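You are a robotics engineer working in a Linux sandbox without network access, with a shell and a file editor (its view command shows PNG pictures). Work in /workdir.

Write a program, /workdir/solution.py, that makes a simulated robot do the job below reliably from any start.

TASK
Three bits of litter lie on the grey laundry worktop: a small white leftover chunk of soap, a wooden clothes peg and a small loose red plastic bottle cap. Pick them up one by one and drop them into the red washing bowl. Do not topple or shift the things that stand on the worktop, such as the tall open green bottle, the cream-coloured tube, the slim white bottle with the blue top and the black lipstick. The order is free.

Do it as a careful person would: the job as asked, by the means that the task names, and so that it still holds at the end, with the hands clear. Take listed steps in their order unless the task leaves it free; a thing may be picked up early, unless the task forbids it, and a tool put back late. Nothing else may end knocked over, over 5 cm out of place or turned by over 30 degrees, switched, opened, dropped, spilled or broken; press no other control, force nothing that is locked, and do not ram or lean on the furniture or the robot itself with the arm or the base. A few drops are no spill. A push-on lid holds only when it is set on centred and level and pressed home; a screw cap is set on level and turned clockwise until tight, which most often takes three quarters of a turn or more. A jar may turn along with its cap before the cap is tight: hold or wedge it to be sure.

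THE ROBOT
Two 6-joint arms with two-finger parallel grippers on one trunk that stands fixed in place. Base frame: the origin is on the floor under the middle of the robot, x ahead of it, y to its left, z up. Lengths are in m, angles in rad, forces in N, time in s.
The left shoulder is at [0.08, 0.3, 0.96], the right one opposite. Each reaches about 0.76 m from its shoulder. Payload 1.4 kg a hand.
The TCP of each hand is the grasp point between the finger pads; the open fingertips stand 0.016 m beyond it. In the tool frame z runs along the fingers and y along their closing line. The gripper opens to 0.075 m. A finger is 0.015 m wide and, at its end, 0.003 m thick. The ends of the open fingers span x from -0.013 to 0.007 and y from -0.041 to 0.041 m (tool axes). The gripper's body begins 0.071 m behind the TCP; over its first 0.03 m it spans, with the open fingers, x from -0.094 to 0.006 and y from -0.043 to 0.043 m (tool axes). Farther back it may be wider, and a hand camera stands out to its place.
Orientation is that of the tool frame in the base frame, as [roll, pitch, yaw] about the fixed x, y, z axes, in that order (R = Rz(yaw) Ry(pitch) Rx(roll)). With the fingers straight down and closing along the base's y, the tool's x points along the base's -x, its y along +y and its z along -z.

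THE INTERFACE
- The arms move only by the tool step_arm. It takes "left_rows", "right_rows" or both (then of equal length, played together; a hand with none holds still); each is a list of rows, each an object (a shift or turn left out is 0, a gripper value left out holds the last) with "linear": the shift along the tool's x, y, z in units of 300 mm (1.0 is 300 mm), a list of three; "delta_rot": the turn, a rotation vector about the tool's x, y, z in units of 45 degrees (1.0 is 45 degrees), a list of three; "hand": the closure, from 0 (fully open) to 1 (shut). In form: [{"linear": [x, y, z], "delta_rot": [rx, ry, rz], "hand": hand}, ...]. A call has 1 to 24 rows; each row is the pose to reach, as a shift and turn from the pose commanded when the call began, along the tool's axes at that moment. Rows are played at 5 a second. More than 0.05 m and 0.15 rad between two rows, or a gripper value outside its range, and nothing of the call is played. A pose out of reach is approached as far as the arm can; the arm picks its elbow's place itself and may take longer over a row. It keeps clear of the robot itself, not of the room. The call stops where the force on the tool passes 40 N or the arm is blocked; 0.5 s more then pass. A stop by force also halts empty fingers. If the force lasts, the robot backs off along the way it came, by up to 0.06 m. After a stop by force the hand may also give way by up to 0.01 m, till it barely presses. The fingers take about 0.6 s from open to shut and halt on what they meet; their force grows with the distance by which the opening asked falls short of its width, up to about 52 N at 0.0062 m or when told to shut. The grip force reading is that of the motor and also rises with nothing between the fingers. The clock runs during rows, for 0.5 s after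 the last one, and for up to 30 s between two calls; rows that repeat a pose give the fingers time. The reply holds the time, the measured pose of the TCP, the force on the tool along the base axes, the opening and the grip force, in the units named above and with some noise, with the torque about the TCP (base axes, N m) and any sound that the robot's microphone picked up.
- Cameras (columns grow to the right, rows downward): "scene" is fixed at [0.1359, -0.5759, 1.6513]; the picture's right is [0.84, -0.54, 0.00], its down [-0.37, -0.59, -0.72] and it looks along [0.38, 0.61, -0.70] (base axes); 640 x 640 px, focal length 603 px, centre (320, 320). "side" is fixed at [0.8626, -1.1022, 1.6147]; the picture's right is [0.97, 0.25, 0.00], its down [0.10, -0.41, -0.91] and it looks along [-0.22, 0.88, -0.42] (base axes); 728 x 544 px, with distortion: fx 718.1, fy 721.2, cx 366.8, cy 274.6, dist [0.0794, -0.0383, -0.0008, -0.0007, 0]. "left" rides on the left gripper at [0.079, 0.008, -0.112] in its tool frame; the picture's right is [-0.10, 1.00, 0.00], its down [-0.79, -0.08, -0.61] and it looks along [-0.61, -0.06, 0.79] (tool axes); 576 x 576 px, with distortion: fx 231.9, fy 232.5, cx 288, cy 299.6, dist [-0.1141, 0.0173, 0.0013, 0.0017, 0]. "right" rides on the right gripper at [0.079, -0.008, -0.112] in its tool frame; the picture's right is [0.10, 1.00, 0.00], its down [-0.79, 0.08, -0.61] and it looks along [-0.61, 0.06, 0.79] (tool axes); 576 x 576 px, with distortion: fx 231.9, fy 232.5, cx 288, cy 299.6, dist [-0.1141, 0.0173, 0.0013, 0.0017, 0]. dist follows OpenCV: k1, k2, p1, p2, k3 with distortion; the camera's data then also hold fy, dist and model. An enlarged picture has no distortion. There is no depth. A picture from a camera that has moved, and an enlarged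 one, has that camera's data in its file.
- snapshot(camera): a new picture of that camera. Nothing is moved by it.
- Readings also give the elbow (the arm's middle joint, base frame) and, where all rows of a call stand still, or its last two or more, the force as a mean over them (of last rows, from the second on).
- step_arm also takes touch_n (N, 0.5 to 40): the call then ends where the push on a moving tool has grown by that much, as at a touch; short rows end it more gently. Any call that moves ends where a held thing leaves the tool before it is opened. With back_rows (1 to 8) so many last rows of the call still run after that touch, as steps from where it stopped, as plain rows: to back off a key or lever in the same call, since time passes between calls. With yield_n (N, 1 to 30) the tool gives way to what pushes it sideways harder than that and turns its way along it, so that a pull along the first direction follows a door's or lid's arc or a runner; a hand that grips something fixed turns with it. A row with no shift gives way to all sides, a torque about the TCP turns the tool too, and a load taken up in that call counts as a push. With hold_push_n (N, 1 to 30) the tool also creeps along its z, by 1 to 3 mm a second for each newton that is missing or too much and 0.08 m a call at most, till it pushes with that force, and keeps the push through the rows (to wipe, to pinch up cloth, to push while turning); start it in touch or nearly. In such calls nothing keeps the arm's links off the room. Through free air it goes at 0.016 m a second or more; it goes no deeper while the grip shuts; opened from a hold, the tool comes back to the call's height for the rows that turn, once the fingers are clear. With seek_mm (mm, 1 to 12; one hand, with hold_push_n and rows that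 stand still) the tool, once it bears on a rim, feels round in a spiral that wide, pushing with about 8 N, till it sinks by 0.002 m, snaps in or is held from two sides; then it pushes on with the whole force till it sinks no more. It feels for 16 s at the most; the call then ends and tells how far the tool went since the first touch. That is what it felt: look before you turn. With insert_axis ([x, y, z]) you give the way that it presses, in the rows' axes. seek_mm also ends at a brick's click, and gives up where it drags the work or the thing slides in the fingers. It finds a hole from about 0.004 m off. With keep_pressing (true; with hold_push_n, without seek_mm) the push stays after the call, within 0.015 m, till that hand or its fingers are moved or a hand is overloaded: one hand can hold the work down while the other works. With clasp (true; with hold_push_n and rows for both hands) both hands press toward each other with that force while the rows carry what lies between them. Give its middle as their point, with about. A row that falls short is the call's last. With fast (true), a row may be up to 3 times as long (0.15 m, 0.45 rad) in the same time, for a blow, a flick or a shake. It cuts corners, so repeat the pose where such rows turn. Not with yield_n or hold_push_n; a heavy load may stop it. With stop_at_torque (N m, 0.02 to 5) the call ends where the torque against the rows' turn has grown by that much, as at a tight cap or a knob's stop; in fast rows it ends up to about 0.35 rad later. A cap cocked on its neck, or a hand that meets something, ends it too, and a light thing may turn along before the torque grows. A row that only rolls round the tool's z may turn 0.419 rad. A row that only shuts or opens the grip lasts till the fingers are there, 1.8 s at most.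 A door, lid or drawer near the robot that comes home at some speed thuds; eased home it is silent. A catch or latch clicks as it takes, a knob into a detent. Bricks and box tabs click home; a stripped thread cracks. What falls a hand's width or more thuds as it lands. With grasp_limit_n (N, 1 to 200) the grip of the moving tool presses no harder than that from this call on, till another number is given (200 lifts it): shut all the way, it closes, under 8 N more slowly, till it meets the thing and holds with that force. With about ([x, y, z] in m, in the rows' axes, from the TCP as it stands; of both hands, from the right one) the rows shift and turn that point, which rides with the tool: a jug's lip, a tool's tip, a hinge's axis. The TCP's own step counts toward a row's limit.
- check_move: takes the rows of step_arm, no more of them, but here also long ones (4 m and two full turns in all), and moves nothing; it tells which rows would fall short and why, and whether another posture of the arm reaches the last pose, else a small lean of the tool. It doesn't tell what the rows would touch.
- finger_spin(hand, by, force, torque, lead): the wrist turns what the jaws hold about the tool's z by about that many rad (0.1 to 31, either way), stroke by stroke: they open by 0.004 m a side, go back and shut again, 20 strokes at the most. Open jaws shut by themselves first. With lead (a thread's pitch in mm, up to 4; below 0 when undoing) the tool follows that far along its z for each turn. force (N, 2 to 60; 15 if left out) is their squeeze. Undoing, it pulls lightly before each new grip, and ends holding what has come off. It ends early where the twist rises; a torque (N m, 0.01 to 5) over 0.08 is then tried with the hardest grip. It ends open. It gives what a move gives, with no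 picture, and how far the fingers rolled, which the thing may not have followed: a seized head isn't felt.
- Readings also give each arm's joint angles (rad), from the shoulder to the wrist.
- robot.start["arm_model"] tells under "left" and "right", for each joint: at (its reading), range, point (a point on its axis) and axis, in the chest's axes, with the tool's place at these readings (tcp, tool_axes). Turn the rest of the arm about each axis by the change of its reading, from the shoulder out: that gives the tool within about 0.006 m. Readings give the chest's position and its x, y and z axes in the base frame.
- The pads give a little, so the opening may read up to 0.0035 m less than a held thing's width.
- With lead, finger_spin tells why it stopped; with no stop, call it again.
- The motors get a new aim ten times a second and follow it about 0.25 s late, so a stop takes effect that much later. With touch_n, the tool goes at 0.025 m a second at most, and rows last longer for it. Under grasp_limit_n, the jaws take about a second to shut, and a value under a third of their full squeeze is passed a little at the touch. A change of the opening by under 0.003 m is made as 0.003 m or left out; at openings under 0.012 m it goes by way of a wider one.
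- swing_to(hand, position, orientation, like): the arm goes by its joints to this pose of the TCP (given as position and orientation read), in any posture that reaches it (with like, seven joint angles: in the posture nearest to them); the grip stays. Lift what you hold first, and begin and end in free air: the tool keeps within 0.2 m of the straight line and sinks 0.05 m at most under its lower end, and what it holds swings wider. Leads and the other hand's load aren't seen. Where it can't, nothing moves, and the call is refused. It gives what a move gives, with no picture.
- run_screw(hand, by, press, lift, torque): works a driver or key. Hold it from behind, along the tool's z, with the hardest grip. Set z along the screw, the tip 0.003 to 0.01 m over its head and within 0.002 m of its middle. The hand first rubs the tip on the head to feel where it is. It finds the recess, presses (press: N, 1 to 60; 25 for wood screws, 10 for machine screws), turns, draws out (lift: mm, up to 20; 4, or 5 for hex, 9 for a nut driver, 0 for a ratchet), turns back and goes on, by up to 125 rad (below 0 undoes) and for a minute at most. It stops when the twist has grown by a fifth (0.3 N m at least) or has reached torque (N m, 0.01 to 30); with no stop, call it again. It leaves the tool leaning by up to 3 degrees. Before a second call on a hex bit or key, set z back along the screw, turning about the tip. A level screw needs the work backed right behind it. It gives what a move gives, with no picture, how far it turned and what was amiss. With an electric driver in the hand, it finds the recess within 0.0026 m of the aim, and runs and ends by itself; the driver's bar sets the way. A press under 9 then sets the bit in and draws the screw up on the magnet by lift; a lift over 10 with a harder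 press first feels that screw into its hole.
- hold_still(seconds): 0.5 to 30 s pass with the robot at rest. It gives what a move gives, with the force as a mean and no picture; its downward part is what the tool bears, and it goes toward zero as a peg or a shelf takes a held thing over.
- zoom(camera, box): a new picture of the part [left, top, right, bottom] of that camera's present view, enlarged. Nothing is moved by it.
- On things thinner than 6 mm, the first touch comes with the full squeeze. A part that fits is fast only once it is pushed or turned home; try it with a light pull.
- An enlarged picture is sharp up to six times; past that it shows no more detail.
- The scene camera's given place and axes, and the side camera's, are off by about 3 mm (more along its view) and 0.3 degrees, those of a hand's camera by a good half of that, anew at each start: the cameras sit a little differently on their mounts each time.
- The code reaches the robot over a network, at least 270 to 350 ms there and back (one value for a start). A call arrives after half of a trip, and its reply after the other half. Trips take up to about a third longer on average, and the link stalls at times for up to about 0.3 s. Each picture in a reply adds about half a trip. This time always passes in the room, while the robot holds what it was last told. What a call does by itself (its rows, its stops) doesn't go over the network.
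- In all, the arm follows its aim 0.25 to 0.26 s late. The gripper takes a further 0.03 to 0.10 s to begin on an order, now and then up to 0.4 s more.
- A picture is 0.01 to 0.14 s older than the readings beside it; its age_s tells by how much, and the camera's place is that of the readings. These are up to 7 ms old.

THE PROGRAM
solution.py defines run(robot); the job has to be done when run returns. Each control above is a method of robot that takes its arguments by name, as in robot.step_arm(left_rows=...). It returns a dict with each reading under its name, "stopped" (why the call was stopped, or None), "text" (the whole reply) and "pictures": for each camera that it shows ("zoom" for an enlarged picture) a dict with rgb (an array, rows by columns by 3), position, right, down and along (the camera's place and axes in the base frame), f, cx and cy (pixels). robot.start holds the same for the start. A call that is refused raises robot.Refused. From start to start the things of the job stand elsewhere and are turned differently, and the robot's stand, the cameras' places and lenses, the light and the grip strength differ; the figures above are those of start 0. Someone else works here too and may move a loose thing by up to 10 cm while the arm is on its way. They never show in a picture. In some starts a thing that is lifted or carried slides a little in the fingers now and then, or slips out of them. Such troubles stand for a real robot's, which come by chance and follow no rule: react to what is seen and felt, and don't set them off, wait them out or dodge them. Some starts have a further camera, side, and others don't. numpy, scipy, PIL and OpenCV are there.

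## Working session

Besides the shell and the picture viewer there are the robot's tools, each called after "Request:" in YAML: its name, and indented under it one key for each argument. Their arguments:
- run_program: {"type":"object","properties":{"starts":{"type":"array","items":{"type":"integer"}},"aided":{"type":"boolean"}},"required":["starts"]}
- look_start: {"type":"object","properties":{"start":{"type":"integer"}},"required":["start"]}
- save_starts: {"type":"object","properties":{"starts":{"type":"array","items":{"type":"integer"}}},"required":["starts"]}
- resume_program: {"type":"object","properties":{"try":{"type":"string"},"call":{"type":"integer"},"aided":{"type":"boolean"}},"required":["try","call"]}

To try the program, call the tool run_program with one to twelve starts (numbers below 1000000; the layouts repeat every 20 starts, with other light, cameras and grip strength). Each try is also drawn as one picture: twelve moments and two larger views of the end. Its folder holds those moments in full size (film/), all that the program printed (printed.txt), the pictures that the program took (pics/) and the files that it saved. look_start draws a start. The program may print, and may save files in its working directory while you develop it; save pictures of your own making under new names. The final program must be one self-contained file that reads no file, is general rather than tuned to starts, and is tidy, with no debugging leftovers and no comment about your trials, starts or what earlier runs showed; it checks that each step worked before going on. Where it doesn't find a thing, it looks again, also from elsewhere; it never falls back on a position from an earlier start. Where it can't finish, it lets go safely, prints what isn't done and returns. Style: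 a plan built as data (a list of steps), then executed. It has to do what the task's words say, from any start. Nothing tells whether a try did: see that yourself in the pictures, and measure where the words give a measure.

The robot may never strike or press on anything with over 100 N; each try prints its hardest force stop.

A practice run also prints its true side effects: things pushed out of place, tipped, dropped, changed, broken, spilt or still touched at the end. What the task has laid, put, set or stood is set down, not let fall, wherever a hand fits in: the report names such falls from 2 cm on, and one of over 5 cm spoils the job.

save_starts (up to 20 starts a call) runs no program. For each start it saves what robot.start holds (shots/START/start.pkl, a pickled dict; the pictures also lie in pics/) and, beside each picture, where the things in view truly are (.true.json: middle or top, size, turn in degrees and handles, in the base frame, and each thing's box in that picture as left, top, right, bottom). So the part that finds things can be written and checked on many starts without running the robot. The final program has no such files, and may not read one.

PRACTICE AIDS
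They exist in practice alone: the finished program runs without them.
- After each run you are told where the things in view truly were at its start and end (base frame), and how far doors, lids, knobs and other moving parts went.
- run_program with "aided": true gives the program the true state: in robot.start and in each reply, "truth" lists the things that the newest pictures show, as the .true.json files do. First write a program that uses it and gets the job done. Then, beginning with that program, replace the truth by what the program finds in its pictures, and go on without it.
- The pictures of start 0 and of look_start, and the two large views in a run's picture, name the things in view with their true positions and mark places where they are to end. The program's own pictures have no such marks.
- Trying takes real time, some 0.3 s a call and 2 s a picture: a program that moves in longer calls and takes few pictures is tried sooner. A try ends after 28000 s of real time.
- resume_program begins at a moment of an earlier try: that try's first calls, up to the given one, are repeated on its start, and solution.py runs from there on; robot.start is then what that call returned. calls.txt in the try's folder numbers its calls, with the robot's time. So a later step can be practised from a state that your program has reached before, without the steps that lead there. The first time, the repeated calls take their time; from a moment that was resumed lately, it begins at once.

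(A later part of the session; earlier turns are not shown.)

View /tmp/m0.png

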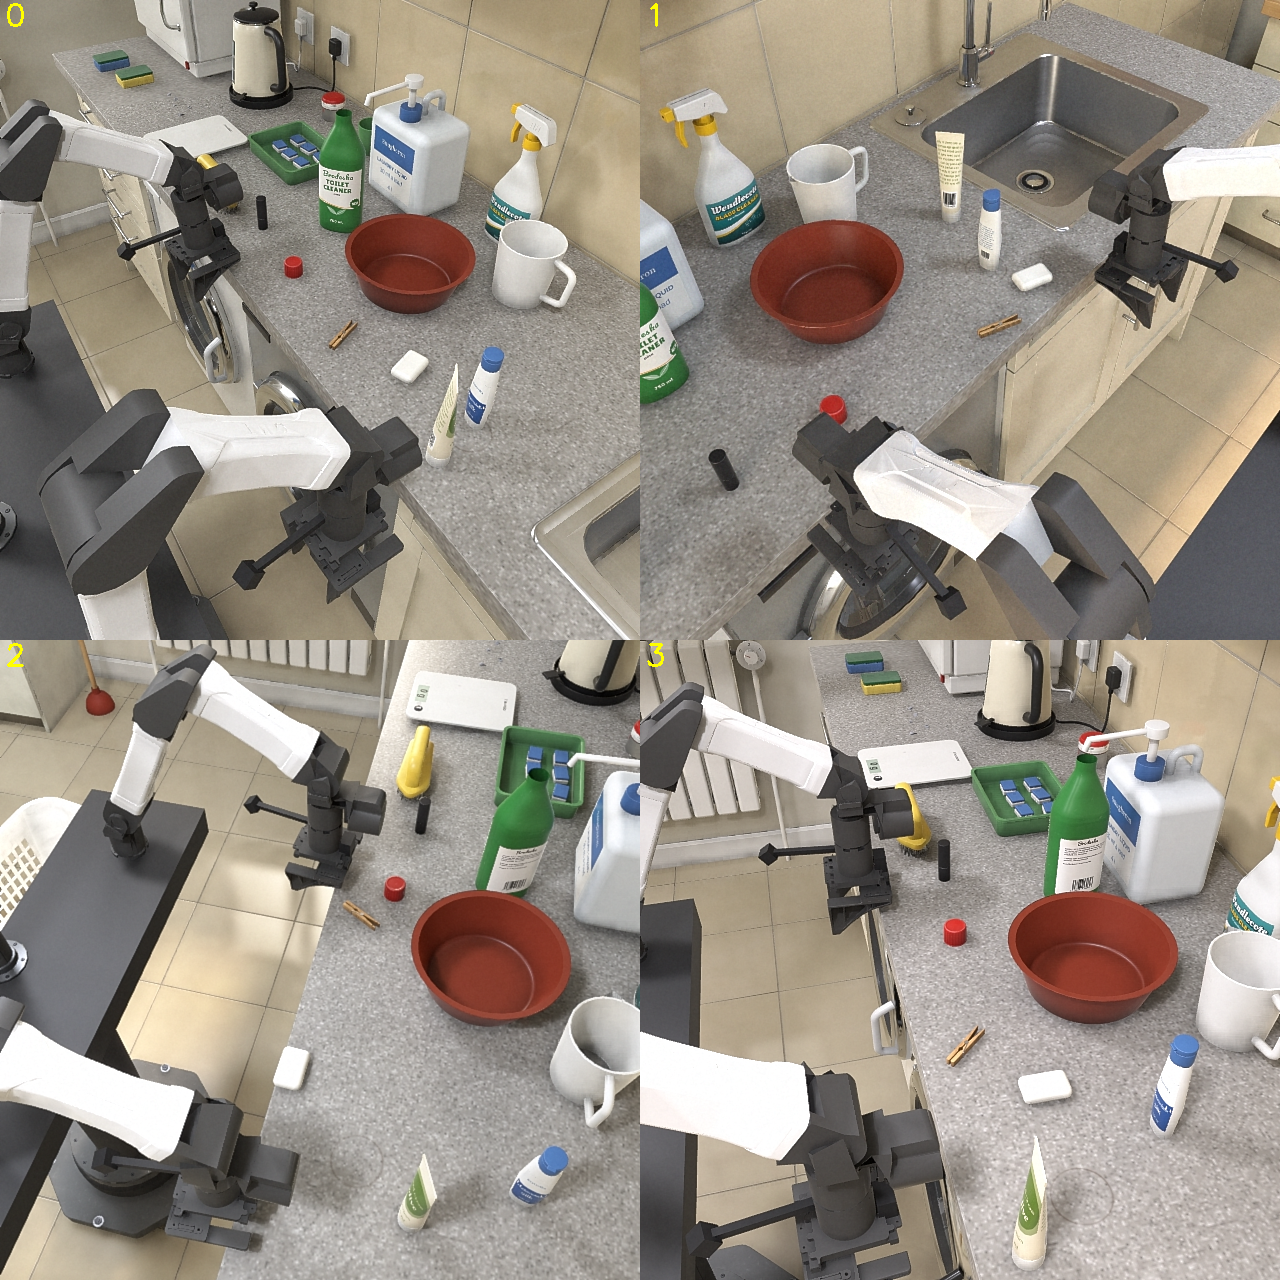

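View /tmp/m1.png

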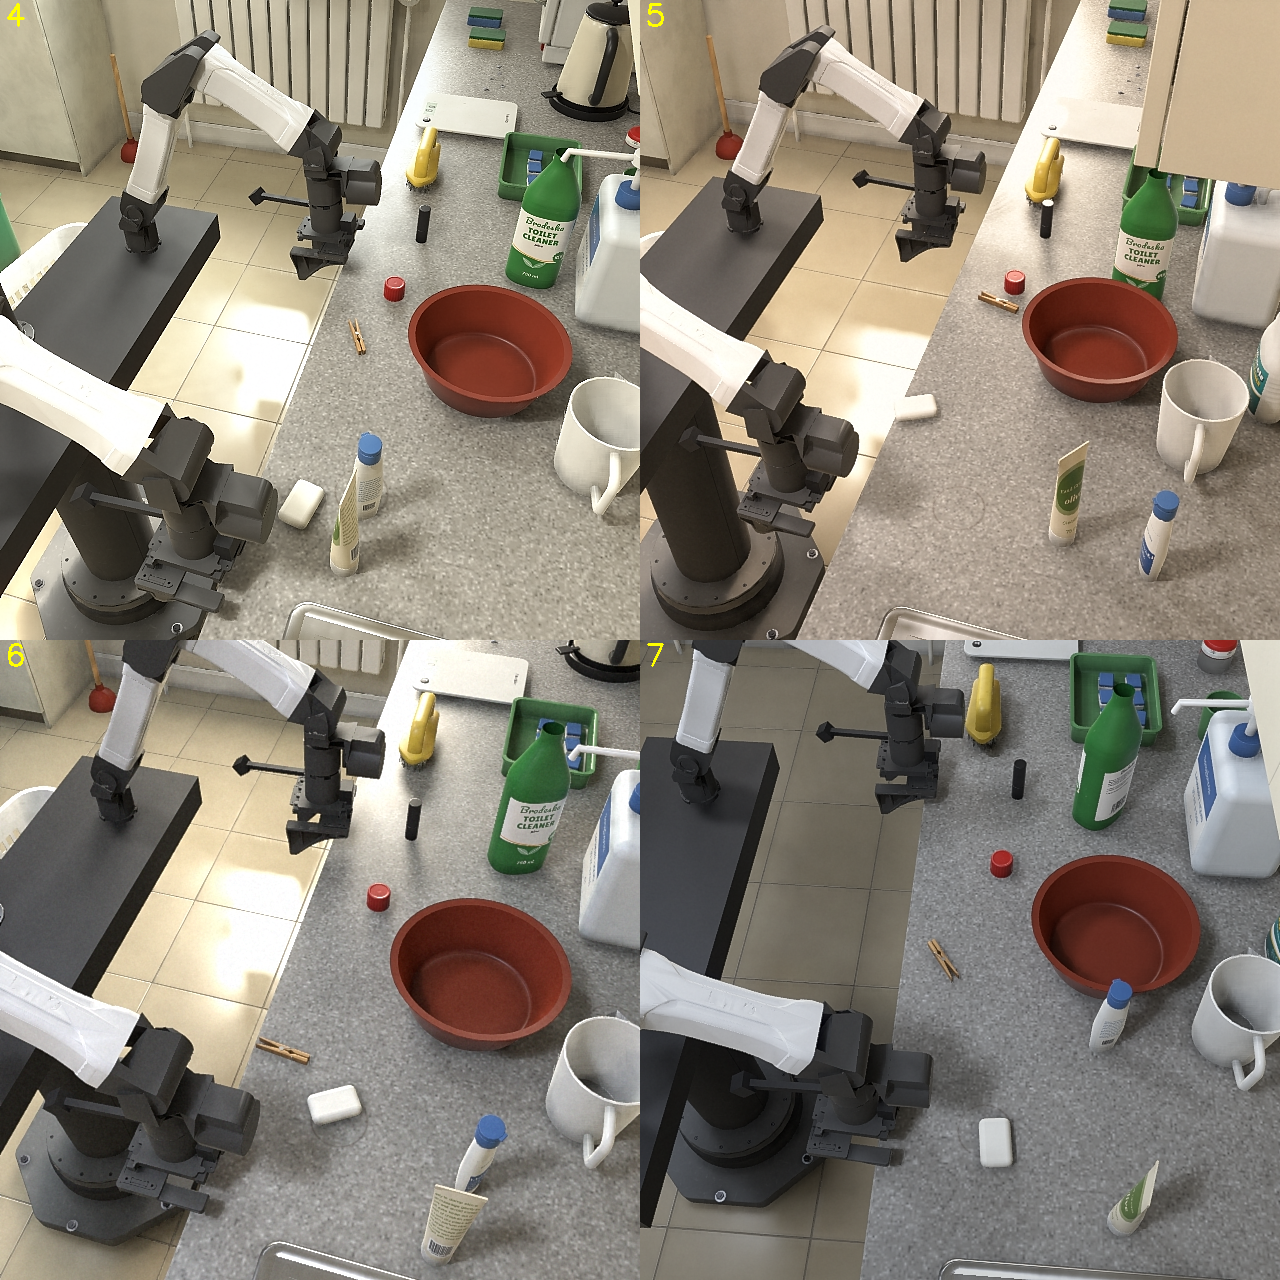

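View /tmp/m2.png

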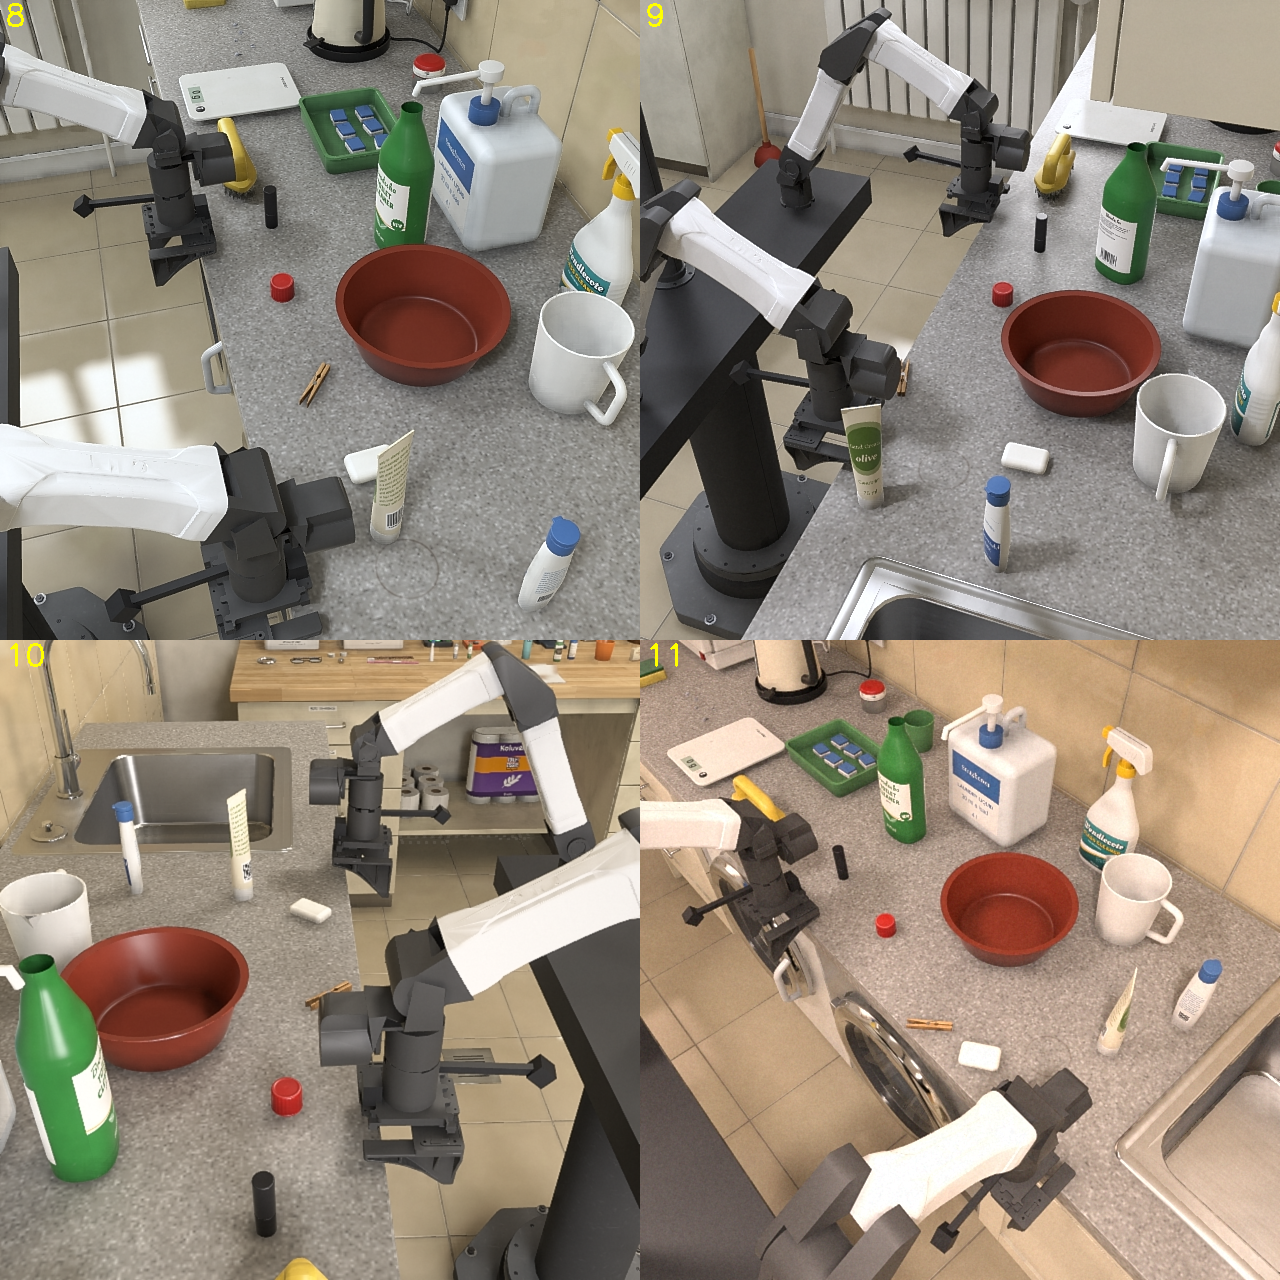

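View /tmp/m3.png

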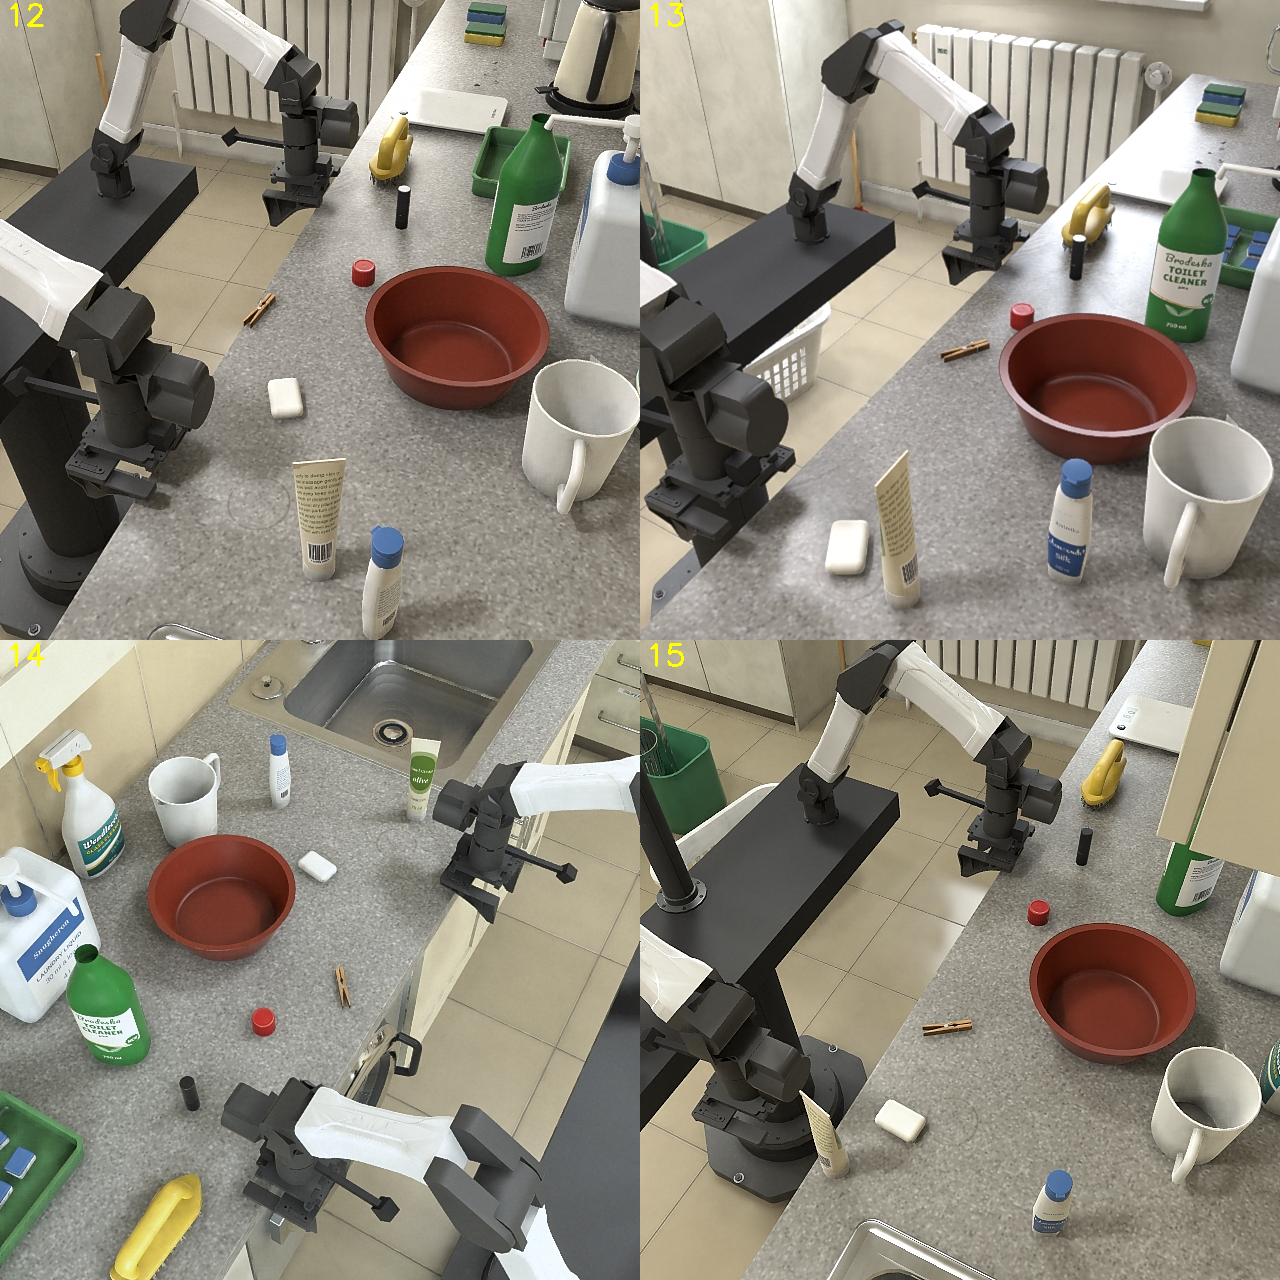

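View /tmp/m4.png

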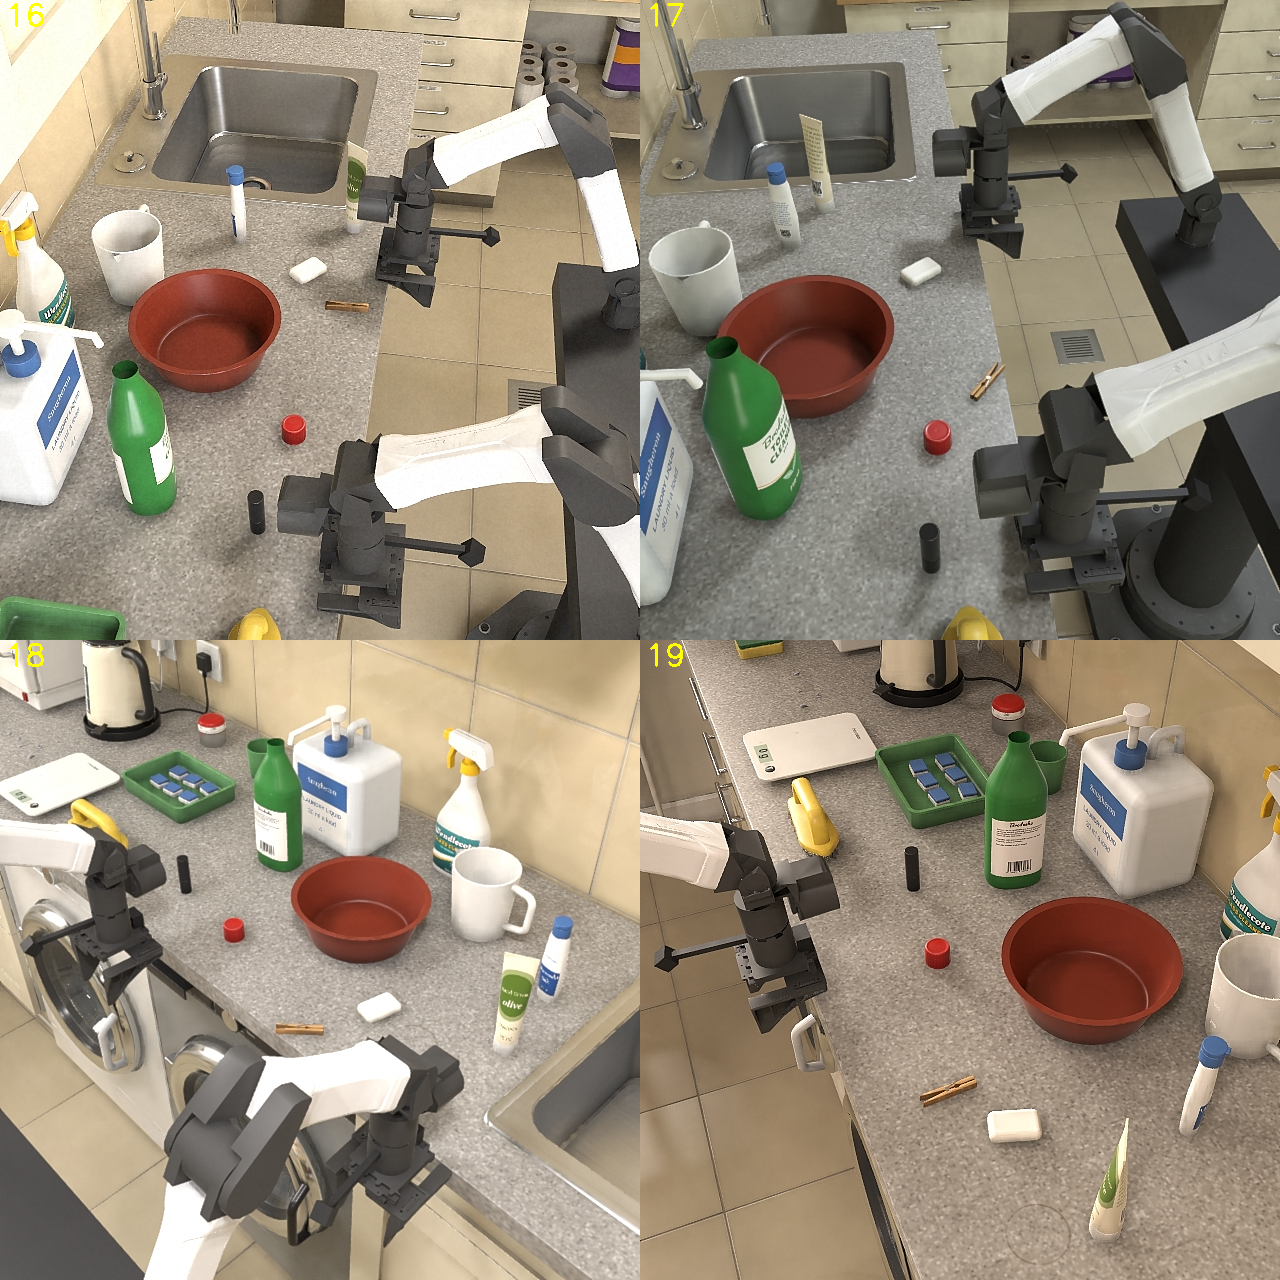

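```bash
cd /workdir; python3 -c "
import json,pickle,glob
for s in range(20):
    st=pickle.load(open(f'shots/{s}/start.pkl','rb'))
    T={}
    for f in glob.glob(f'shots/{s}/pics/*.true.json'):
        for t in json.load(open(f))['things']: T[t['name']]=t
    print('==',s,st['left_position'],st['right_position'],st['chest position'],list(st['pictures']),st['pictures']['scene']['position'],st['pictures']['scene']['f'])
    for n,t in sorted(T.items()):
        if 'size' in t and n not in('lipstick',): print('   ',n[:11],t['centre'],t['size'],t['yaw']) if s<4 or n in('bar of soap','washing bowl','clothes peg','lid') else 0
"
```

```text
== 0 [0.3946, 0.302, 0.8856] [0.3055, -0.2985, 0.8842] [0.0002, -0.0001, 0.9599] ['scene', 'right', 'left', 'side'] [ 0.1359 -0.5759  1.6513] 603.3
    bar of soap [0.604, -0.114, 0.918] [0.062, 0.04, 0.017] -161.0
    clothes peg [0.555, 0.006, 0.915] [0.072, 0.012, 0.01] -157.0
    conditioner [0.623, -0.245, 0.981] [0.039, 0.027, 0.143] -97.0
    hand cream  [0.535, -0.265, 0.997] [0.047, 0.034, 0.175] 50.0
    lid [0.57, 0.198, 0.924] [0.036, 0.036, 0.028] 180.0
    lipstick ca [0.59, 0.358, 0.96] [0.021, 0.021, 0.044] 180.0
    scrubbing b [0.558, 0.503, 0.952] [0.163, 0.063, 0.084] -90.0
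    washing bow [0.73, 0.058, 0.95] [0.232, 0.232, 0.081] -180.0
== 1 [0.3985, 0.2991, 0.8973] [0.3973, -0.301, 0.883] [-0.0001, -0.0001, 0.96] ['scene', 'right', 'left', 'side'] [0.1308 0.4889 1.7282] 695.9
    bar of soap [0.578, -0.185, 0.918] [0.062, 0.04, 0.017] -110.0
    clothes peg [0.552, -0.07, 0.915] [0.072, 0.012, 0.01] 69.0
    conditioner [0.655, -0.166, 0.981] [0.039, 0.027, 0.143] 5.0
    hand cream  [0.786, -0.215, 0.997] [0.047, 0.034, 0.175] 33.0
    lid [0.62, 0.208, 0.924] [0.036, 0.036, 0.028] 180.0
    lipstick ca [0.64, 0.368, 0.96] [0.021, 0.021, 0.044] 180.0
    scrubbing b [0.608, 0.603, 0.952] [0.163, 0.063, 0.084] -90.0
    washing bow [0.78, 0.068, 0.95] [0.232, 0.232, 0.081] -180.0
== 2 [0.3971, 0.2997, 0.8856] [0.399, -0.2969, 0.8843] [-0.0001, 0.0001, 0.9601] ['scene', 'right', 'left', 'side'] [ 0.6226 -0.5022  1.7917] 678.2
    bar of soap [0.486, -0.1, 0.918] [0.062, 0.04, 0.017] -92.0
    clothes peg [0.525, 0.196, 0.915] [0.072, 0.012, 0.01] 149.0
    conditioner [0.817, -0.2, 0.981] [0.039, 0.027, 0.143] -16.0
    hand cream  [0.683, -0.261, 0.997] [0.047, 0.034, 0.175] -66.0
    lid [0.57, 0.259, 0.924] [0.036, 0.036, 0.028] 180.0
    lipstick ca [0.59, 0.419, 0.96] [0.021, 0.021, 0.044] 180.0
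    scrubbing b [0.558, 0.553, 0.952] [0.163, 0.063, 0.084] -90.0
    toilet clea [0.745, 0.316, 1.041] [0.088, 0.07, 0.263] -155.0
    washing bow [0.73, 0.119, 0.95] [0.232, 0.232, 0.081] -180.0
== 3 [0.3977, 0.2992, 0.8852] [0.3064, -0.3002, 0.8844] [0.0001, 0.0001, 0.9599] ['scene', 'right', 'left', 'side'] [ 0.3659 -0.6954  1.6471] 741.6
    bar of soap [0.609, -0.158, 0.918] [0.062, 0.04, 0.017] -1.0
    clothes peg [0.531, -0.066, 0.915] [0.072, 0.012, 0.01] -139.0
    conditioner [0.726, -0.243, 0.981] [0.039, 0.027, 0.143] -89.0
    hand cream  [0.524, -0.356, 0.997] [0.047, 0.034, 0.175] -98.0
    lid [0.57, 0.154, 0.924] [0.036, 0.036, 0.028] 180.0
    lipstick ca [0.59, 0.314, 0.96] [0.021, 0.021, 0.044] 180.0
    scrubbing b [0.558, 0.453, 0.952] [0.163, 0.063, 0.084] -90.0
    washing bow [0.73, 0.014, 0.95] [0.232, 0.232, 0.081] -180.0
== 4 [0.3977, 0.3011, 0.8894] [0.3971, -0.301, 0.8842] [-0.0, 0.0, 0.9601] ['scene', 'right', 'left', 'side'] [ 0.6775 -0.6192  1.6893] 679.9
    bar of soap [0.533, -0.197, 0.918] [0.062, 0.04, 0.017] -102.0
    clothes peg [0.533, 0.113, 0.915] [0.072, 0.012, 0.01] -64.0
    lid [0.57, 0.23, 0.924] [0.036, 0.036, 0.028] 180.0
    washing bow [0.73, 0.09, 0.95] [0.232, 0.232, 0.081] -180.0
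== 5 [0.3974, 0.3019, 0.8848] [0.3975, -0.3008, 0.884] [-0.0001, 0.0, 0.9602] ['scene', 'right', 'left', 'side'] [ 0.8375 -0.9155  1.8882] 879.2
    bar of soap [0.544, -0.11, 0.918] [0.062, 0.04, 0.017] -153.0
    clothes peg [0.604, 0.153, 0.915] [0.072, 0.012, 0.01] -15.0
    lid [0.62, 0.201, 0.924] [0.036, 0.036, 0.028] 180.0
    washing bow [0.78, 0.061, 0.95] [0.232, 0.232, 0.081] -180.0
== 6 [0.3977, 0.3036, 0.8859] [0.3974, -0.3022, 0.8846] [-0.0001, -0.0, 0.96] ['scene', 'right', 'left', 'side'] [ 0.6816 -0.5908  1.724 ] 722.9
    bar of soap [0.592, -0.191, 0.918] [0.062, 0.04, 0.017] -148.0
    clothes peg [0.508, -0.133, 0.915] [0.072, 0.012, 0.01] -7.0
    lid [0.57, 0.157, 0.924] [0.036, 0.036, 0.028] 180.0
    washing bow [0.73, 0.017, 0.95] [0.232, 0.232, 0.081] -180.0
== 7 [0.3973, 0.2996, 0.8864] [0.3984, -0.301, 0.8848] [0.0002, 0.0001, 0.96] ['scene', 'right', 'left', 'side'] [ 0.5966 -0.6173  1.8313] 743.6
    bar of soap [0.616, -0.322, 0.918] [0.062, 0.04, 0.017] -84.0
    clothes peg [0.527, -0.057, 0.915] [0.072, 0.012, 0.01] 124.0
    lid [0.604, 0.12, 0.924] [0.036, 0.036, 0.028] -180.0
    washing bow [0.764, -0.02, 0.95] [0.232, 0.232, 0.081] -180.0
== 8 [0.3978, 0.2973, 0.8847] [0.3969, -0.3005, 0.8842] [0.0, -0.0, 0.96] ['scene', 'right', 'left', 'side'] [ 0.4064 -0.6539  1.716 ] 774.7
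    bar of soap [0.604, -0.172, 0.918] [0.062, 0.04, 0.017] 3.0
    clothes peg [0.571, -0.033, 0.915] [0.072, 0.012, 0.01] 50.0
    lid [0.57, 0.149, 0.924] [0.036, 0.036, 0.028] 180.0
    washing bow [0.73, 0.009, 0.95] [0.232, 0.232, 0.081] -180.0
== 9 [0.3982, 0.3028, 0.885] [0.3973, -0.3007, 0.8844] [0.0002, -0.0001, 0.9602] ['scene', 'right', 'left', 'side'] [ 0.8833 -1.0291  1.842 ] 879.2
    bar of soap [0.703, -0.257, 0.918] [0.062, 0.04, 0.017] -177.0
    clothes peg [0.484, -0.162, 0.915] [0.072, 0.012, 0.01] -73.0
    lid [0.57, 0.067, 0.924] [0.036, 0.036, 0.028] 180.0
    washing bow [0.73, -0.073, 0.95] [0.232, 0.232, 0.081] -180.0
== 10 [0.3982, 0.3013, 0.8853] [0.3967, -0.3026, 0.8845] [0.0001, 0.0001, 0.9599] ['scene', 'right', 'left', 'side'] [0.5538 0.8578 1.5331] 752.5
    bar of soap [0.533, -0.144, 0.918] [0.062, 0.04, 0.017] 141.0
    clothes peg [0.513, 0.066, 0.915] [0.072, 0.012, 0.01] -143.0
    lid [0.57, 0.258, 0.924] [0.036, 0.036, 0.028] 180.0
    washing bow [0.73, 0.118, 0.95] [0.232, 0.232, 0.081] -180.0
== 11 [0.3982, 0.2977, 0.8864] [0.395, -0.2973, 0.8858] [0.0001, -0.0001, 0.9599] ['scene', 'right', 'left', 'side'] [ 0.2043 -0.4525  1.7449] 609.0
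    bar of soap [0.521, -0.139, 0.918] [0.062, 0.04, 0.017] 126.0
    clothes peg [0.5, -0.045, 0.915] [0.072, 0.012, 0.01] -47.0
    lid [0.57, 0.157, 0.924] [0.036, 0.036, 0.028] 180.0
    washing bow [0.73, 0.017, 0.95] [0.232, 0.232, 0.081] -180.0
== 12 [0.3969, 0.3027, 0.8874] [0.3997, -0.2974, 0.8861] [-0.0001, -0.0, 0.9598] ['scene', 'right', 'left', 'side'] [ 0.8259 -0.7517  1.6158] 746.5
    bar of soap [0.577, -0.154, 0.918] [0.062, 0.04, 0.017] 118.0
    clothes peg [0.481, -0.002, 0.915] [0.072, 0.012, 0.01] 81.0
    lid [0.601, 0.12, 0.924] [0.036, 0.036, 0.028] -180.0
    washing bow [0.761, -0.02, 0.95] [0.232, 0.232, 0.081] -180.0
== 13 [0.3972, 0.2998, 0.8868] [0.3944, -0.3006, 0.8852] [0.0, -0.0001, 0.9599] ['scene', 'right', 'left', 'side'] [ 0.9228 -0.6486  1.539 ] 733.1
    bar of soap [0.586, -0.288, 0.918] [0.062, 0.04, 0.017] 120.0
    clothes peg [0.531, 0.061, 0.915] [0.072, 0.012, 0.01] 56.0
    lid [0.57, 0.162, 0.924] [0.036, 0.036, 0.028] 180.0
    washing bow [0.73, 0.022, 0.95] [0.232, 0.232, 0.081] -180.0
== 14 [0.3979, 0.3011, 0.8849] [0.3976, -0.3002, 0.884] [-0.0, 0.0, 0.9601] ['scene', 'right', 'left', 'side'] [0.2109 0.6544 2.0715] 879.2
    bar of soap [0.693, -0.186, 0.918] [0.062, 0.04, 0.017] 169.0
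    clothes peg [0.539, 0.003, 0.915] [0.072, 0.012, 0.01] -52.0
    lid [0.61, 0.12, 0.924] [0.036, 0.036, 0.028] -180.0
    washing bow [0.77, -0.02, 0.95] [0.232, 0.232, 0.081] -180.0
== 15 [0.3988, 0.2974, 0.8854] [0.3072, -0.2984, 0.8846] [-0.0001, -0.0002, 0.96] ['scene', 'right', 'left', 'side'] [ 0.7857 -0.5706  1.765 ] 689.7
    bar of soap [0.542, -0.238, 0.918] [0.062, 0.04, 0.017] 175.0
    clothes peg [0.532, -0.078, 0.915] [0.072, 0.012, 0.01] 35.0
    lid [0.57, 0.185, 0.924] [0.036, 0.036, 0.028] 180.0
    washing bow [0.73, 0.045, 0.95] [0.232, 0.232, 0.081] -180.0
== 16 [0.3997, 0.297, 0.8852] [0.396, -0.301, 0.8846] [-0.0, -0.0001, 0.96] ['scene', 'right', 'left', 'side'] [0.4185 0.8699 1.9244] 879.2
    bar of soap [0.607, -0.268, 0.918] [0.062, 0.04, 0.017] -131.0
    clothes peg [0.529, -0.192, 0.915] [0.072, 0.012, 0.01] -177.0
    lid [0.57, 0.085, 0.924] [0.036, 0.036, 0.028] 180.0
    washing bow [0.73, -0.055, 0.95] [0.232, 0.232, 0.081] -180.0
== 17 [0.3998, 0.3031, 0.8865] [0.3988, -0.2973, 0.8857] [0.0001, -0.0001, 0.9597] ['scene', 'right', 'left', 'side'] [0.5985 0.6698 1.6237] 686.6
    bar of soap [0.57, -0.182, 0.918] [0.062, 0.04, 0.017] 34.0
    clothes peg [0.494, 0.056, 0.915] [0.072, 0.012, 0.01] 50.0
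    lid [0.57, 0.149, 0.924] [0.036, 0.036, 0.028] 180.0
    washing bow [0.73, 0.009, 0.95] [0.232, 0.232, 0.081] -180.0
== 18 [0.398, 0.3007, 0.8854] [0.3978, -0.2996, 0.8846] [0.0, 0.0002, 0.9601] ['scene', 'right', 'left', 'side'] [-0.0687 -0.7119  1.8491] 870.6
    bar of soap [0.663, -0.076, 0.918] [0.062, 0.04, 0.017] 167.0
    clothes peg [0.546, -0.023, 0.915] [0.072, 0.012, 0.01] -47.0
    lid [0.62, 0.219, 0.924] [0.036, 0.036, 0.028] 180.0
    washing bow [0.78, 0.079, 0.95] [0.232, 0.232, 0.081] -180.0
== 19 [0.3938, 0.298, 0.8933] [0.3965, -0.3007, 0.8845] [0.0001, -0.0, 0.9601] ['scene', 'right', 'left', 'side'] [ 0.3671 -0.5336  1.7743] 861.9
    bar of soap [0.632, -0.026, 0.918] [0.062, 0.04, 0.017] 163.0
    clothes peg [0.579, 0.051, 0.915] [0.072, 0.012, 0.01] 3.0
    lid [0.647, 0.27, 0.924] [0.036, 0.036, 0.028] -180.0
    washing bow [0.807, 0.13, 0.95] [0.232, 0.232, 0.081] -180.0
```

Request:
save_starts:
  starts: [20,21,22,23,24,25,26,27,28,29,30,31,32,33,34,35,36,37,38,39]

```text
shots/20: start.pkl, pics/000_scene.true.json, pics/000_right.true.json, pics/000_left.true.json, pics/000_side.true.json
shots/21: start.pkl, pics/000_scene.true.json, pics/000_right.true.json, pics/000_left.true.json, pics/000_side.true.json
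shots/22: start.pkl, pics/000_scene.true.json, pics/000_right.true.json, pics/000_left.true.json, pics/000_side.true.json
shots/23: start.pkl, pics/000_scene.true.json, pics/000_right.true.json, pics/000_left.true.json, pics/000_side.true.json
shots/24: start.pkl, pics/000_scene.true.json, pics/000_right.true.json, pics/000_left.true.json, pics/000_side.true.json
shots/25: start.pkl, pics/000_scene.true.json, pics/000_right.true.json, pics/000_left.true.json, pics/000_side.true.json
shots/26: start.pkl, pics/000_scene.true.json, pics/000_right.true.json, pics/000_left.true.json, pics/000_side.true.json
shots/27: start.pkl, pics/000_scene.true.json, pics/000_right.true.json, pics/000_left.true.json, pics/000_side.true.json
shots/28: start.pkl, pics/000_scene.true.json, pics/000_right.true.json, pics/000_left.true.json, pics/000_side.true.json
shots/29: start.pkl, pics/000_scene.true.json, pics/000_right.true.json, pics/000_left.true.json, pics/000_side.true.json
shots/30: start.pkl, pics/000_scene.true.json, pics/000_right.true.json, pics/000_left.true.json, pics/000_side.true.json
shots/31: start.pkl, pics/000_scene.true.json, pics/000_right.true.json, pics/000_left.true.json, pics/000_side.true.json
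shots/32: start.pkl, pics/000_scene.true.json, pics/000_right.true.json, pics/000_left.true.json, pics/000_side.true.json
shots/33: start.pkl, pics/000_scene.true.json, pics/000_right.true.json, pics/000_left.true.json, pics/000_side.true.json
shots/34: start.pkl, pics/000_scene.true.json, pics/000_right.true.json, pics/000_left.true.json, pics/000_side.true.json
shots/35: start.pkl, pics/000_scene.true.json, pics/000_right.true.json, pics/000_left.true.json, pics/000_side.true.json
shots/36: start.pkl, pics/000_scene.true.json, pics/000_right.true.json, pics/000_left.true.json, pics/000_side.true.json
shots/37: start.pkl, pics/000_scene.true.json, pics/000_right.true.json, pics/000_left.true.json, pics/000_side.true.json
shots/38: start.pkl, pics/000_scene.true.json, pics/000_right.true.json, pics/000_left.true.json, pics/000_side.true.json
shots/39: start.pkl, pics/000_scene.true.json, pics/000_right.true.json, pics/000_left.true.json, pics/000_side.true.json
```

Request:
save_starts:
  starts: [1040,2041,3042,4043,5044,6045,7046,8047,9048,10049,11050,12051,13052,14053,15054,16055,17056,18057,19058,20059]

```text
shots/1040: start.pkl, pics/000_scene.true.json, pics/000_right.true.json, pics/000_left.true.json, pics/000_side.true.json
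shots/2041: start.pkl, pics/000_scene.true.json, pics/000_right.true.json, pics/000_left.true.json, pics/000_side.true.json
shots/3042: start.pkl, pics/000_scene.true.json, pics/000_right.true.json, pics/000_left.true.json, pics/000_side.true.json
shots/4043: start.pkl, pics/000_scene.true.json, pics/000_right.true.json, pics/000_left.true.json, pics/000_side.true.json
shots/5044: start.pkl, pics/000_scene.true.json, pics/000_right.true.json, pics/000_left.true.json, pics/000_side.true.json
shots/6045: start.pkl, pics/000_scene.true.json, pics/000_right.true.json, pics/000_left.true.json, pics/000_side.true.json
shots/7046: start.pkl, pics/000_scene.true.json, pics/000_right.true.json, pics/000_left.true.json, pics/000_side.true.json
shots/8047: start.pkl, pics/000_scene.true.json, pics/000_right.true.json, pics/000_left.true.json, pics/000_side.true.json
shots/9048: start.pkl, pics/000_scene.true.json, pics/000_right.true.json, pics/000_left.true.json, pics/000_side.true.json
shots/10049: start.pkl, pics/000_scene.true.json, pics/000_right.true.json, pics/000_left.true.json, pics/000_side.true.json
shots/11050: start.pkl, pics/000_scene.true.json, pics/000_right.true.json, pics/000_left.true.json, pics/000_side.true.json
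shots/12051: start.pkl, pics/000_scene.true.json, pics/000_right.true.json, pics/000_left.true.json, pics/000_side.true.json
shots/13052: start.pkl, pics/000_scene.true.json, pics/000_right.true.json, pics/000_left.true.json, pics/000_side.true.json
shots/14053: start.pkl, pics/000_scene.true.json, pics/000_right.true.json, pics/000_left.true.json, pics/000_side.true.json
shots/15054: start.pkl, pics/000_scene.true.json, pics/000_right.true.json, pics/000_left.true.json, pics/000_side.true.json
shots/16055: start.pkl, pics/000_scene.true.json, pics/000_right.true.json, pics/000_left.true.json, pics/000_side.true.json
shots/17056: start.pkl, pics/000_scene.true.json, pics/000_right.true.json, pics/000_left.true.json, pics/000_side.true.json
shots/18057: start.pkl, pics/000_scene.true.json, pics/000_right.true.json, pics/000_left.true.json, pics/000_side.true.json
shots/19058: start.pkl, pics/000_scene.true.json, pics/000_right.true.json, pics/000_left.true.json, pics/000_side.true.json
shots/20059: start.pkl, pics/000_scene.true.json, pics/000_right.true.json, pics/000_left.true.json, pics/000_side.true.json
```

```bash
cd /workdir; cat > util.py <<'E'
import json,pickle,glob,os,numpy as np
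def starts(): return sorted(int(os.path.basename(d)) for d in glob.glob('/workdir/shots/*'))
def load(s):
    st=pickle.load(open(f'/workdir/shots/{s}/start.pkl','rb'))
    T={}
    for f in glob.glob(f'/workdir/shots/{s}/pics/*.true.json'):
        for t in json.load(open(f))['things']: T[t['name']]=t
    return st,T
E
python3 -c "
from util import *
names=set()
for l in range(20):
  for s in starts():
    if s%20!=l: continue
    st,T=load(s); names|=set(T)
    g=lambda n:('%.3f,%.3f'%tuple(T[n]['centre'][:2]) if n in T else '-')
    print(s,len(st['pictures']),np.round(st['pictures']['scene']['position'],2),'soap',g('bar of soap'),'peg',g('clothes peg'),'bowl',g('washing bowl'),'tube',g('hand cream tube'),'cond',g('conditioner bottle'),'wc',g('toilet cleaner'), T['washing bowl']['foot_top_z'][0]) if s<20 or l<4 else 0
print(names)
print([s for s in starts() if len(load(s)[0]['pictures'])<4])
"
```

```text
0 4 [ 0.14 -0.58  1.65] soap 0.604,-0.114 peg 0.555,0.006 bowl 0.730,0.058 tube 0.535,-0.265 cond 0.623,-0.245 wc - 0.91
20 4 [ 0.75 -0.58  1.78] soap 0.604,-0.114 peg 0.555,0.006 bowl 0.730,0.058 tube 0.535,-0.265 cond 0.623,-0.245 wc - 0.91
1040 4 [0.62 0.85 1.55] soap 0.604,-0.114 peg 0.555,0.006 bowl 0.730,0.058 tube 0.535,-0.265 cond 0.623,-0.245 wc - 0.91
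1 4 [0.13 0.49 1.73] soap 0.578,-0.185 peg 0.552,-0.070 bowl 0.780,0.068 tube 0.786,-0.215 cond 0.655,-0.166 wc - 0.91
21 4 [0.28 0.48 1.82] soap 0.578,-0.185 peg 0.552,-0.070 bowl 0.780,0.068 tube 0.786,-0.215 cond 0.655,-0.166 wc - 0.91
2041 4 [0.14 0.93 1.85] soap 0.578,-0.185 peg 0.552,-0.070 bowl 0.780,0.068 tube 0.786,-0.215 cond 0.655,-0.166 wc - 0.91
2 4 [ 0.62 -0.5   1.79] soap 0.486,-0.100 peg 0.525,0.196 bowl 0.730,0.119 tube 0.683,-0.261 cond 0.817,-0.200 wc - 0.91
22 4 [ 0.61 -0.76  2.03] soap 0.486,-0.100 peg 0.525,0.196 bowl 0.730,0.119 tube 0.683,-0.261 cond 0.817,-0.200 wc - 0.91
3042 4 [ 0.52 -0.56  1.75] soap 0.486,-0.100 peg 0.525,0.196 bowl 0.730,0.119 tube 0.683,-0.261 cond 0.817,-0.200 wc - 0.91
3 4 [ 0.37 -0.7   1.65] soap 0.609,-0.158 peg 0.531,-0.066 bowl 0.730,0.014 tube 0.524,-0.356 cond 0.726,-0.243 wc - 0.91
23 4 [ 0.1  -0.88  1.86] soap 0.609,-0.158 peg 0.531,-0.066 bowl 0.730,0.014 tube 0.524,-0.356 cond 0.726,-0.243 wc - 0.91
4043 4 [ 0.08 -0.48  1.68] soap 0.609,-0.158 peg 0.531,-0.066 bowl 0.730,0.014 tube 0.524,-0.356 cond 0.726,-0.243 wc - 0.91
4 4 [ 0.68 -0.62  1.69] soap 0.533,-0.197 peg 0.533,0.113 bowl 0.730,0.090 tube 0.604,-0.256 cond 0.612,-0.182 wc - 0.91
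5 4 [ 0.84 -0.92  1.89] soap 0.544,-0.110 peg 0.604,0.153 bowl 0.780,0.061 tube 0.792,-0.260 cond 0.906,-0.279 wc - 0.91
6 4 [ 0.68 -0.59  1.72] soap 0.592,-0.191 peg 0.508,-0.133 bowl 0.730,0.017 tube 0.742,-0.326 cond 0.764,-0.242 wc - 0.91
7 4 [ 0.6  -0.62  1.83] soap 0.616,-0.322 peg 0.527,-0.057 bowl 0.764,-0.020 tube 0.771,-0.406 cond 0.753,-0.173 wc - 0.91
8 4 [ 0.41 -0.65  1.72] soap 0.604,-0.172 peg 0.571,-0.033 bowl 0.730,0.009 tube 0.593,-0.256 cond 0.720,-0.375 wc - 0.91
9 4 [ 0.88 -1.03  1.84] soap 0.703,-0.257 peg 0.484,-0.162 bowl 0.730,-0.073 tube 0.529,-0.385 cond 0.713,-0.422 wc - 0.91
10 4 [0.55 0.86 1.53] soap 0.533,-0.144 peg 0.513,0.066 bowl 0.730,0.118 tube 0.641,-0.209 cond 0.818,-0.236 wc - 0.91
11 4 [ 0.2  -0.45  1.74] soap 0.521,-0.139 peg 0.500,-0.045 bowl 0.730,0.017 tube 0.683,-0.255 cond 0.804,-0.305 wc - 0.91
12 4 [ 0.83 -0.75  1.62] soap 0.577,-0.154 peg 0.481,-0.002 bowl 0.761,-0.020 tube 0.691,-0.359 cond 0.766,-0.400 wc - 0.91
13 4 [ 0.92 -0.65  1.54] soap 0.586,-0.288 peg 0.531,0.061 bowl 0.730,0.022 tube 0.662,-0.303 cond 0.791,-0.206 wc - 0.91
14 4 [0.21 0.65 2.07] soap 0.693,-0.186 peg 0.539,0.003 bowl 0.770,-0.020 tube 0.603,-0.384 cond 0.827,-0.288 wc - 0.91
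15 4 [ 0.79 -0.57  1.76] soap 0.542,-0.238 peg 0.532,-0.078 bowl 0.730,0.045 tube 0.497,-0.326 cond 0.766,-0.281 wc - 0.91
16 4 [0.42 0.87 1.92] soap 0.607,-0.268 peg 0.529,-0.192 bowl 0.730,-0.055 tube 0.543,-0.409 cond 0.744,-0.346 wc - 0.91
17 4 [0.6  0.67 1.62] soap 0.570,-0.182 peg 0.494,0.056 bowl 0.730,0.009 tube 0.730,-0.390 cond 0.783,-0.286 wc - 0.91
18 4 [-0.07 -0.71  1.85] soap 0.663,-0.076 peg 0.546,-0.023 bowl 0.780,0.079 tube 0.741,-0.255 cond 0.876,-0.235 wc - 0.91
19 4 [ 0.37 -0.53  1.77] soap 0.632,-0.026 peg 0.579,0.051 bowl 0.807,0.130 tube 0.671,-0.177 cond 0.827,-0.097 wc - 0.91
{'tumble dryer water tank', 'tumble dryer program dial', 'washing machine start button', 'tumble dryer start button', 'bar of soap', 'lid', 'hand cream tube', 'washing bowl', 'washing machine power button', 'tumble dryer power button', 'conditioner flip lid', 'clothes peg', 'washing machine program dial', 'scrubbing brush', 'kitchen scale tare button', 'lipstick', 'conditioner bottle', 'toilet cleaner bottle', 'lipstick cap'}
[]
```

```bash
cd /workdir; cat > solution.py <<'E'
import numpy as np, pickle, time
from scipy.spatial.transform import Rotation as Rot
def pose(r,h): return np.array(r[h+'_position']), Rot.from_euler('xyz',r[h+'_orientation']).as_matrix()
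DOWN=np.diag([-1.,1,-1])
def ori(yaw,tilt): return Rot.from_euler('z',yaw,degrees=True).as_matrix()@Rot.from_euler('y',-tilt,degrees=True).as_matrix()@DOWN
def run(robot):
    log=[]
    cmd={h:pose(robot.start,h) for h in('left','right')}
    def keep(tag,r):
        log.append((tag,r,dict(cmd)))
        print(tag,'t',r.get('time_s'),'stopped',r.get('stopped'),list(r.get('pictures',{})))
    def go(h,p,R,hand=None,step=0.03,**kw):
        p0,R0=cmd[h]; d=R0.T@(np.array(p)-p0); w=Rot.from_matrix(R0.T@R).as_rotvec()
        n=int(max(np.linalg.norm(d)/step,np.linalg.norm(w)/0.12))+1
        rows=[dict(linear=list(d*k/n/0.3),delta_rot=list(w*k/n/(np.pi/4))) for k in range(1,n+1)]
        if hand is not None:
            for x in rows: x['hand']=hand
        r=robot.step_arm(**{h+'_rows':rows},**kw); cmd[h]=(np.array(p),R); keep('go '+h,r)
        pm,Rm=pose(r,h)
        print('   cmd',np.round(p,4),'err mm',np.round((pm-p)*1000,1),'deg',np.round(np.degrees(Rot.from_matrix(Rm@R.T).as_rotvec()),1),'F',r[h+'_contact_force'],'gap',r[h+'_finger_gap'],r[h+'_grasp_force'])
        return r
    keep('start',robot.start)
    keep('zs',robot.zoom(camera='side',box=[250,150,410,330]))
    keep('zs',robot.zoom(camera='scene',box=[220,400,440,620]))
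    r=go('left',[0.30,0.33,1.08],ori(0,0)); print(r['text'])
    go('right',[0.28,-0.30,1.08],ori(0,0))
    keep('snap',robot.snapshot(camera='scene'))
    r=robot.zoom(camera='scene',box=[240,200,480,440]); keep('z3',r); print(r['text']); print({k:v for k,v in r['pictures']['zoom'].items() if k!='rgb'}, r['pictures']['zoom']['rgb'].shape)
    keep('z6',robot.zoom(camera='scene',box=[270,240,390,360]))
    go('left',[0.53,0.20,1.10],ori(-10,30))
    keep('snap',robot.snapshot(camera='left'))
    go('left',[0.55,0.08,1.0],ori(-20,35))
    keep('snap',robot.snapshot(camera='left'))
    keep('zl',robot.zoom(camera='left',box=[144,156,432,444]))
    go('left',[0.55,0.08,0.96],ori(-20,35),hand=0.5)
    keep('hold',robot.hold_still(seconds=1))
    keep('snap',robot.snapshot(camera='left'))
    go('left',[0.552,0.08,0.96],ori(-20,35),hand=1)
    go('left',[0.554,0.08,0.96],ori(-20,35),hand=1)
    go('left',[0.554,0.083,0.96],ori(-20,35),hand=1)
    go('left',[0.554,0.086,0.96],ori(-20,35),hand=1)
    go('left',[0.554,0.080,0.96],ori(-20,35),hand=1)
    go('left',[0.554,0.080,0.956],ori(-20,35),hand=1)
    keep('snap',robot.snapshot(camera='left'))
    keep('zs',robot.zoom(camera='side',box=[250,210,410,370]))
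    r=go('left',[0.554,0.080,0.905],ori(-20,35),step=0.005,touch_n=4); print(r['text'])
    keep('snap',robot.snapshot(camera='left'))
    pickle.dump(log,open('log.pkl','wb'))
E
```

```text
(no output)
```

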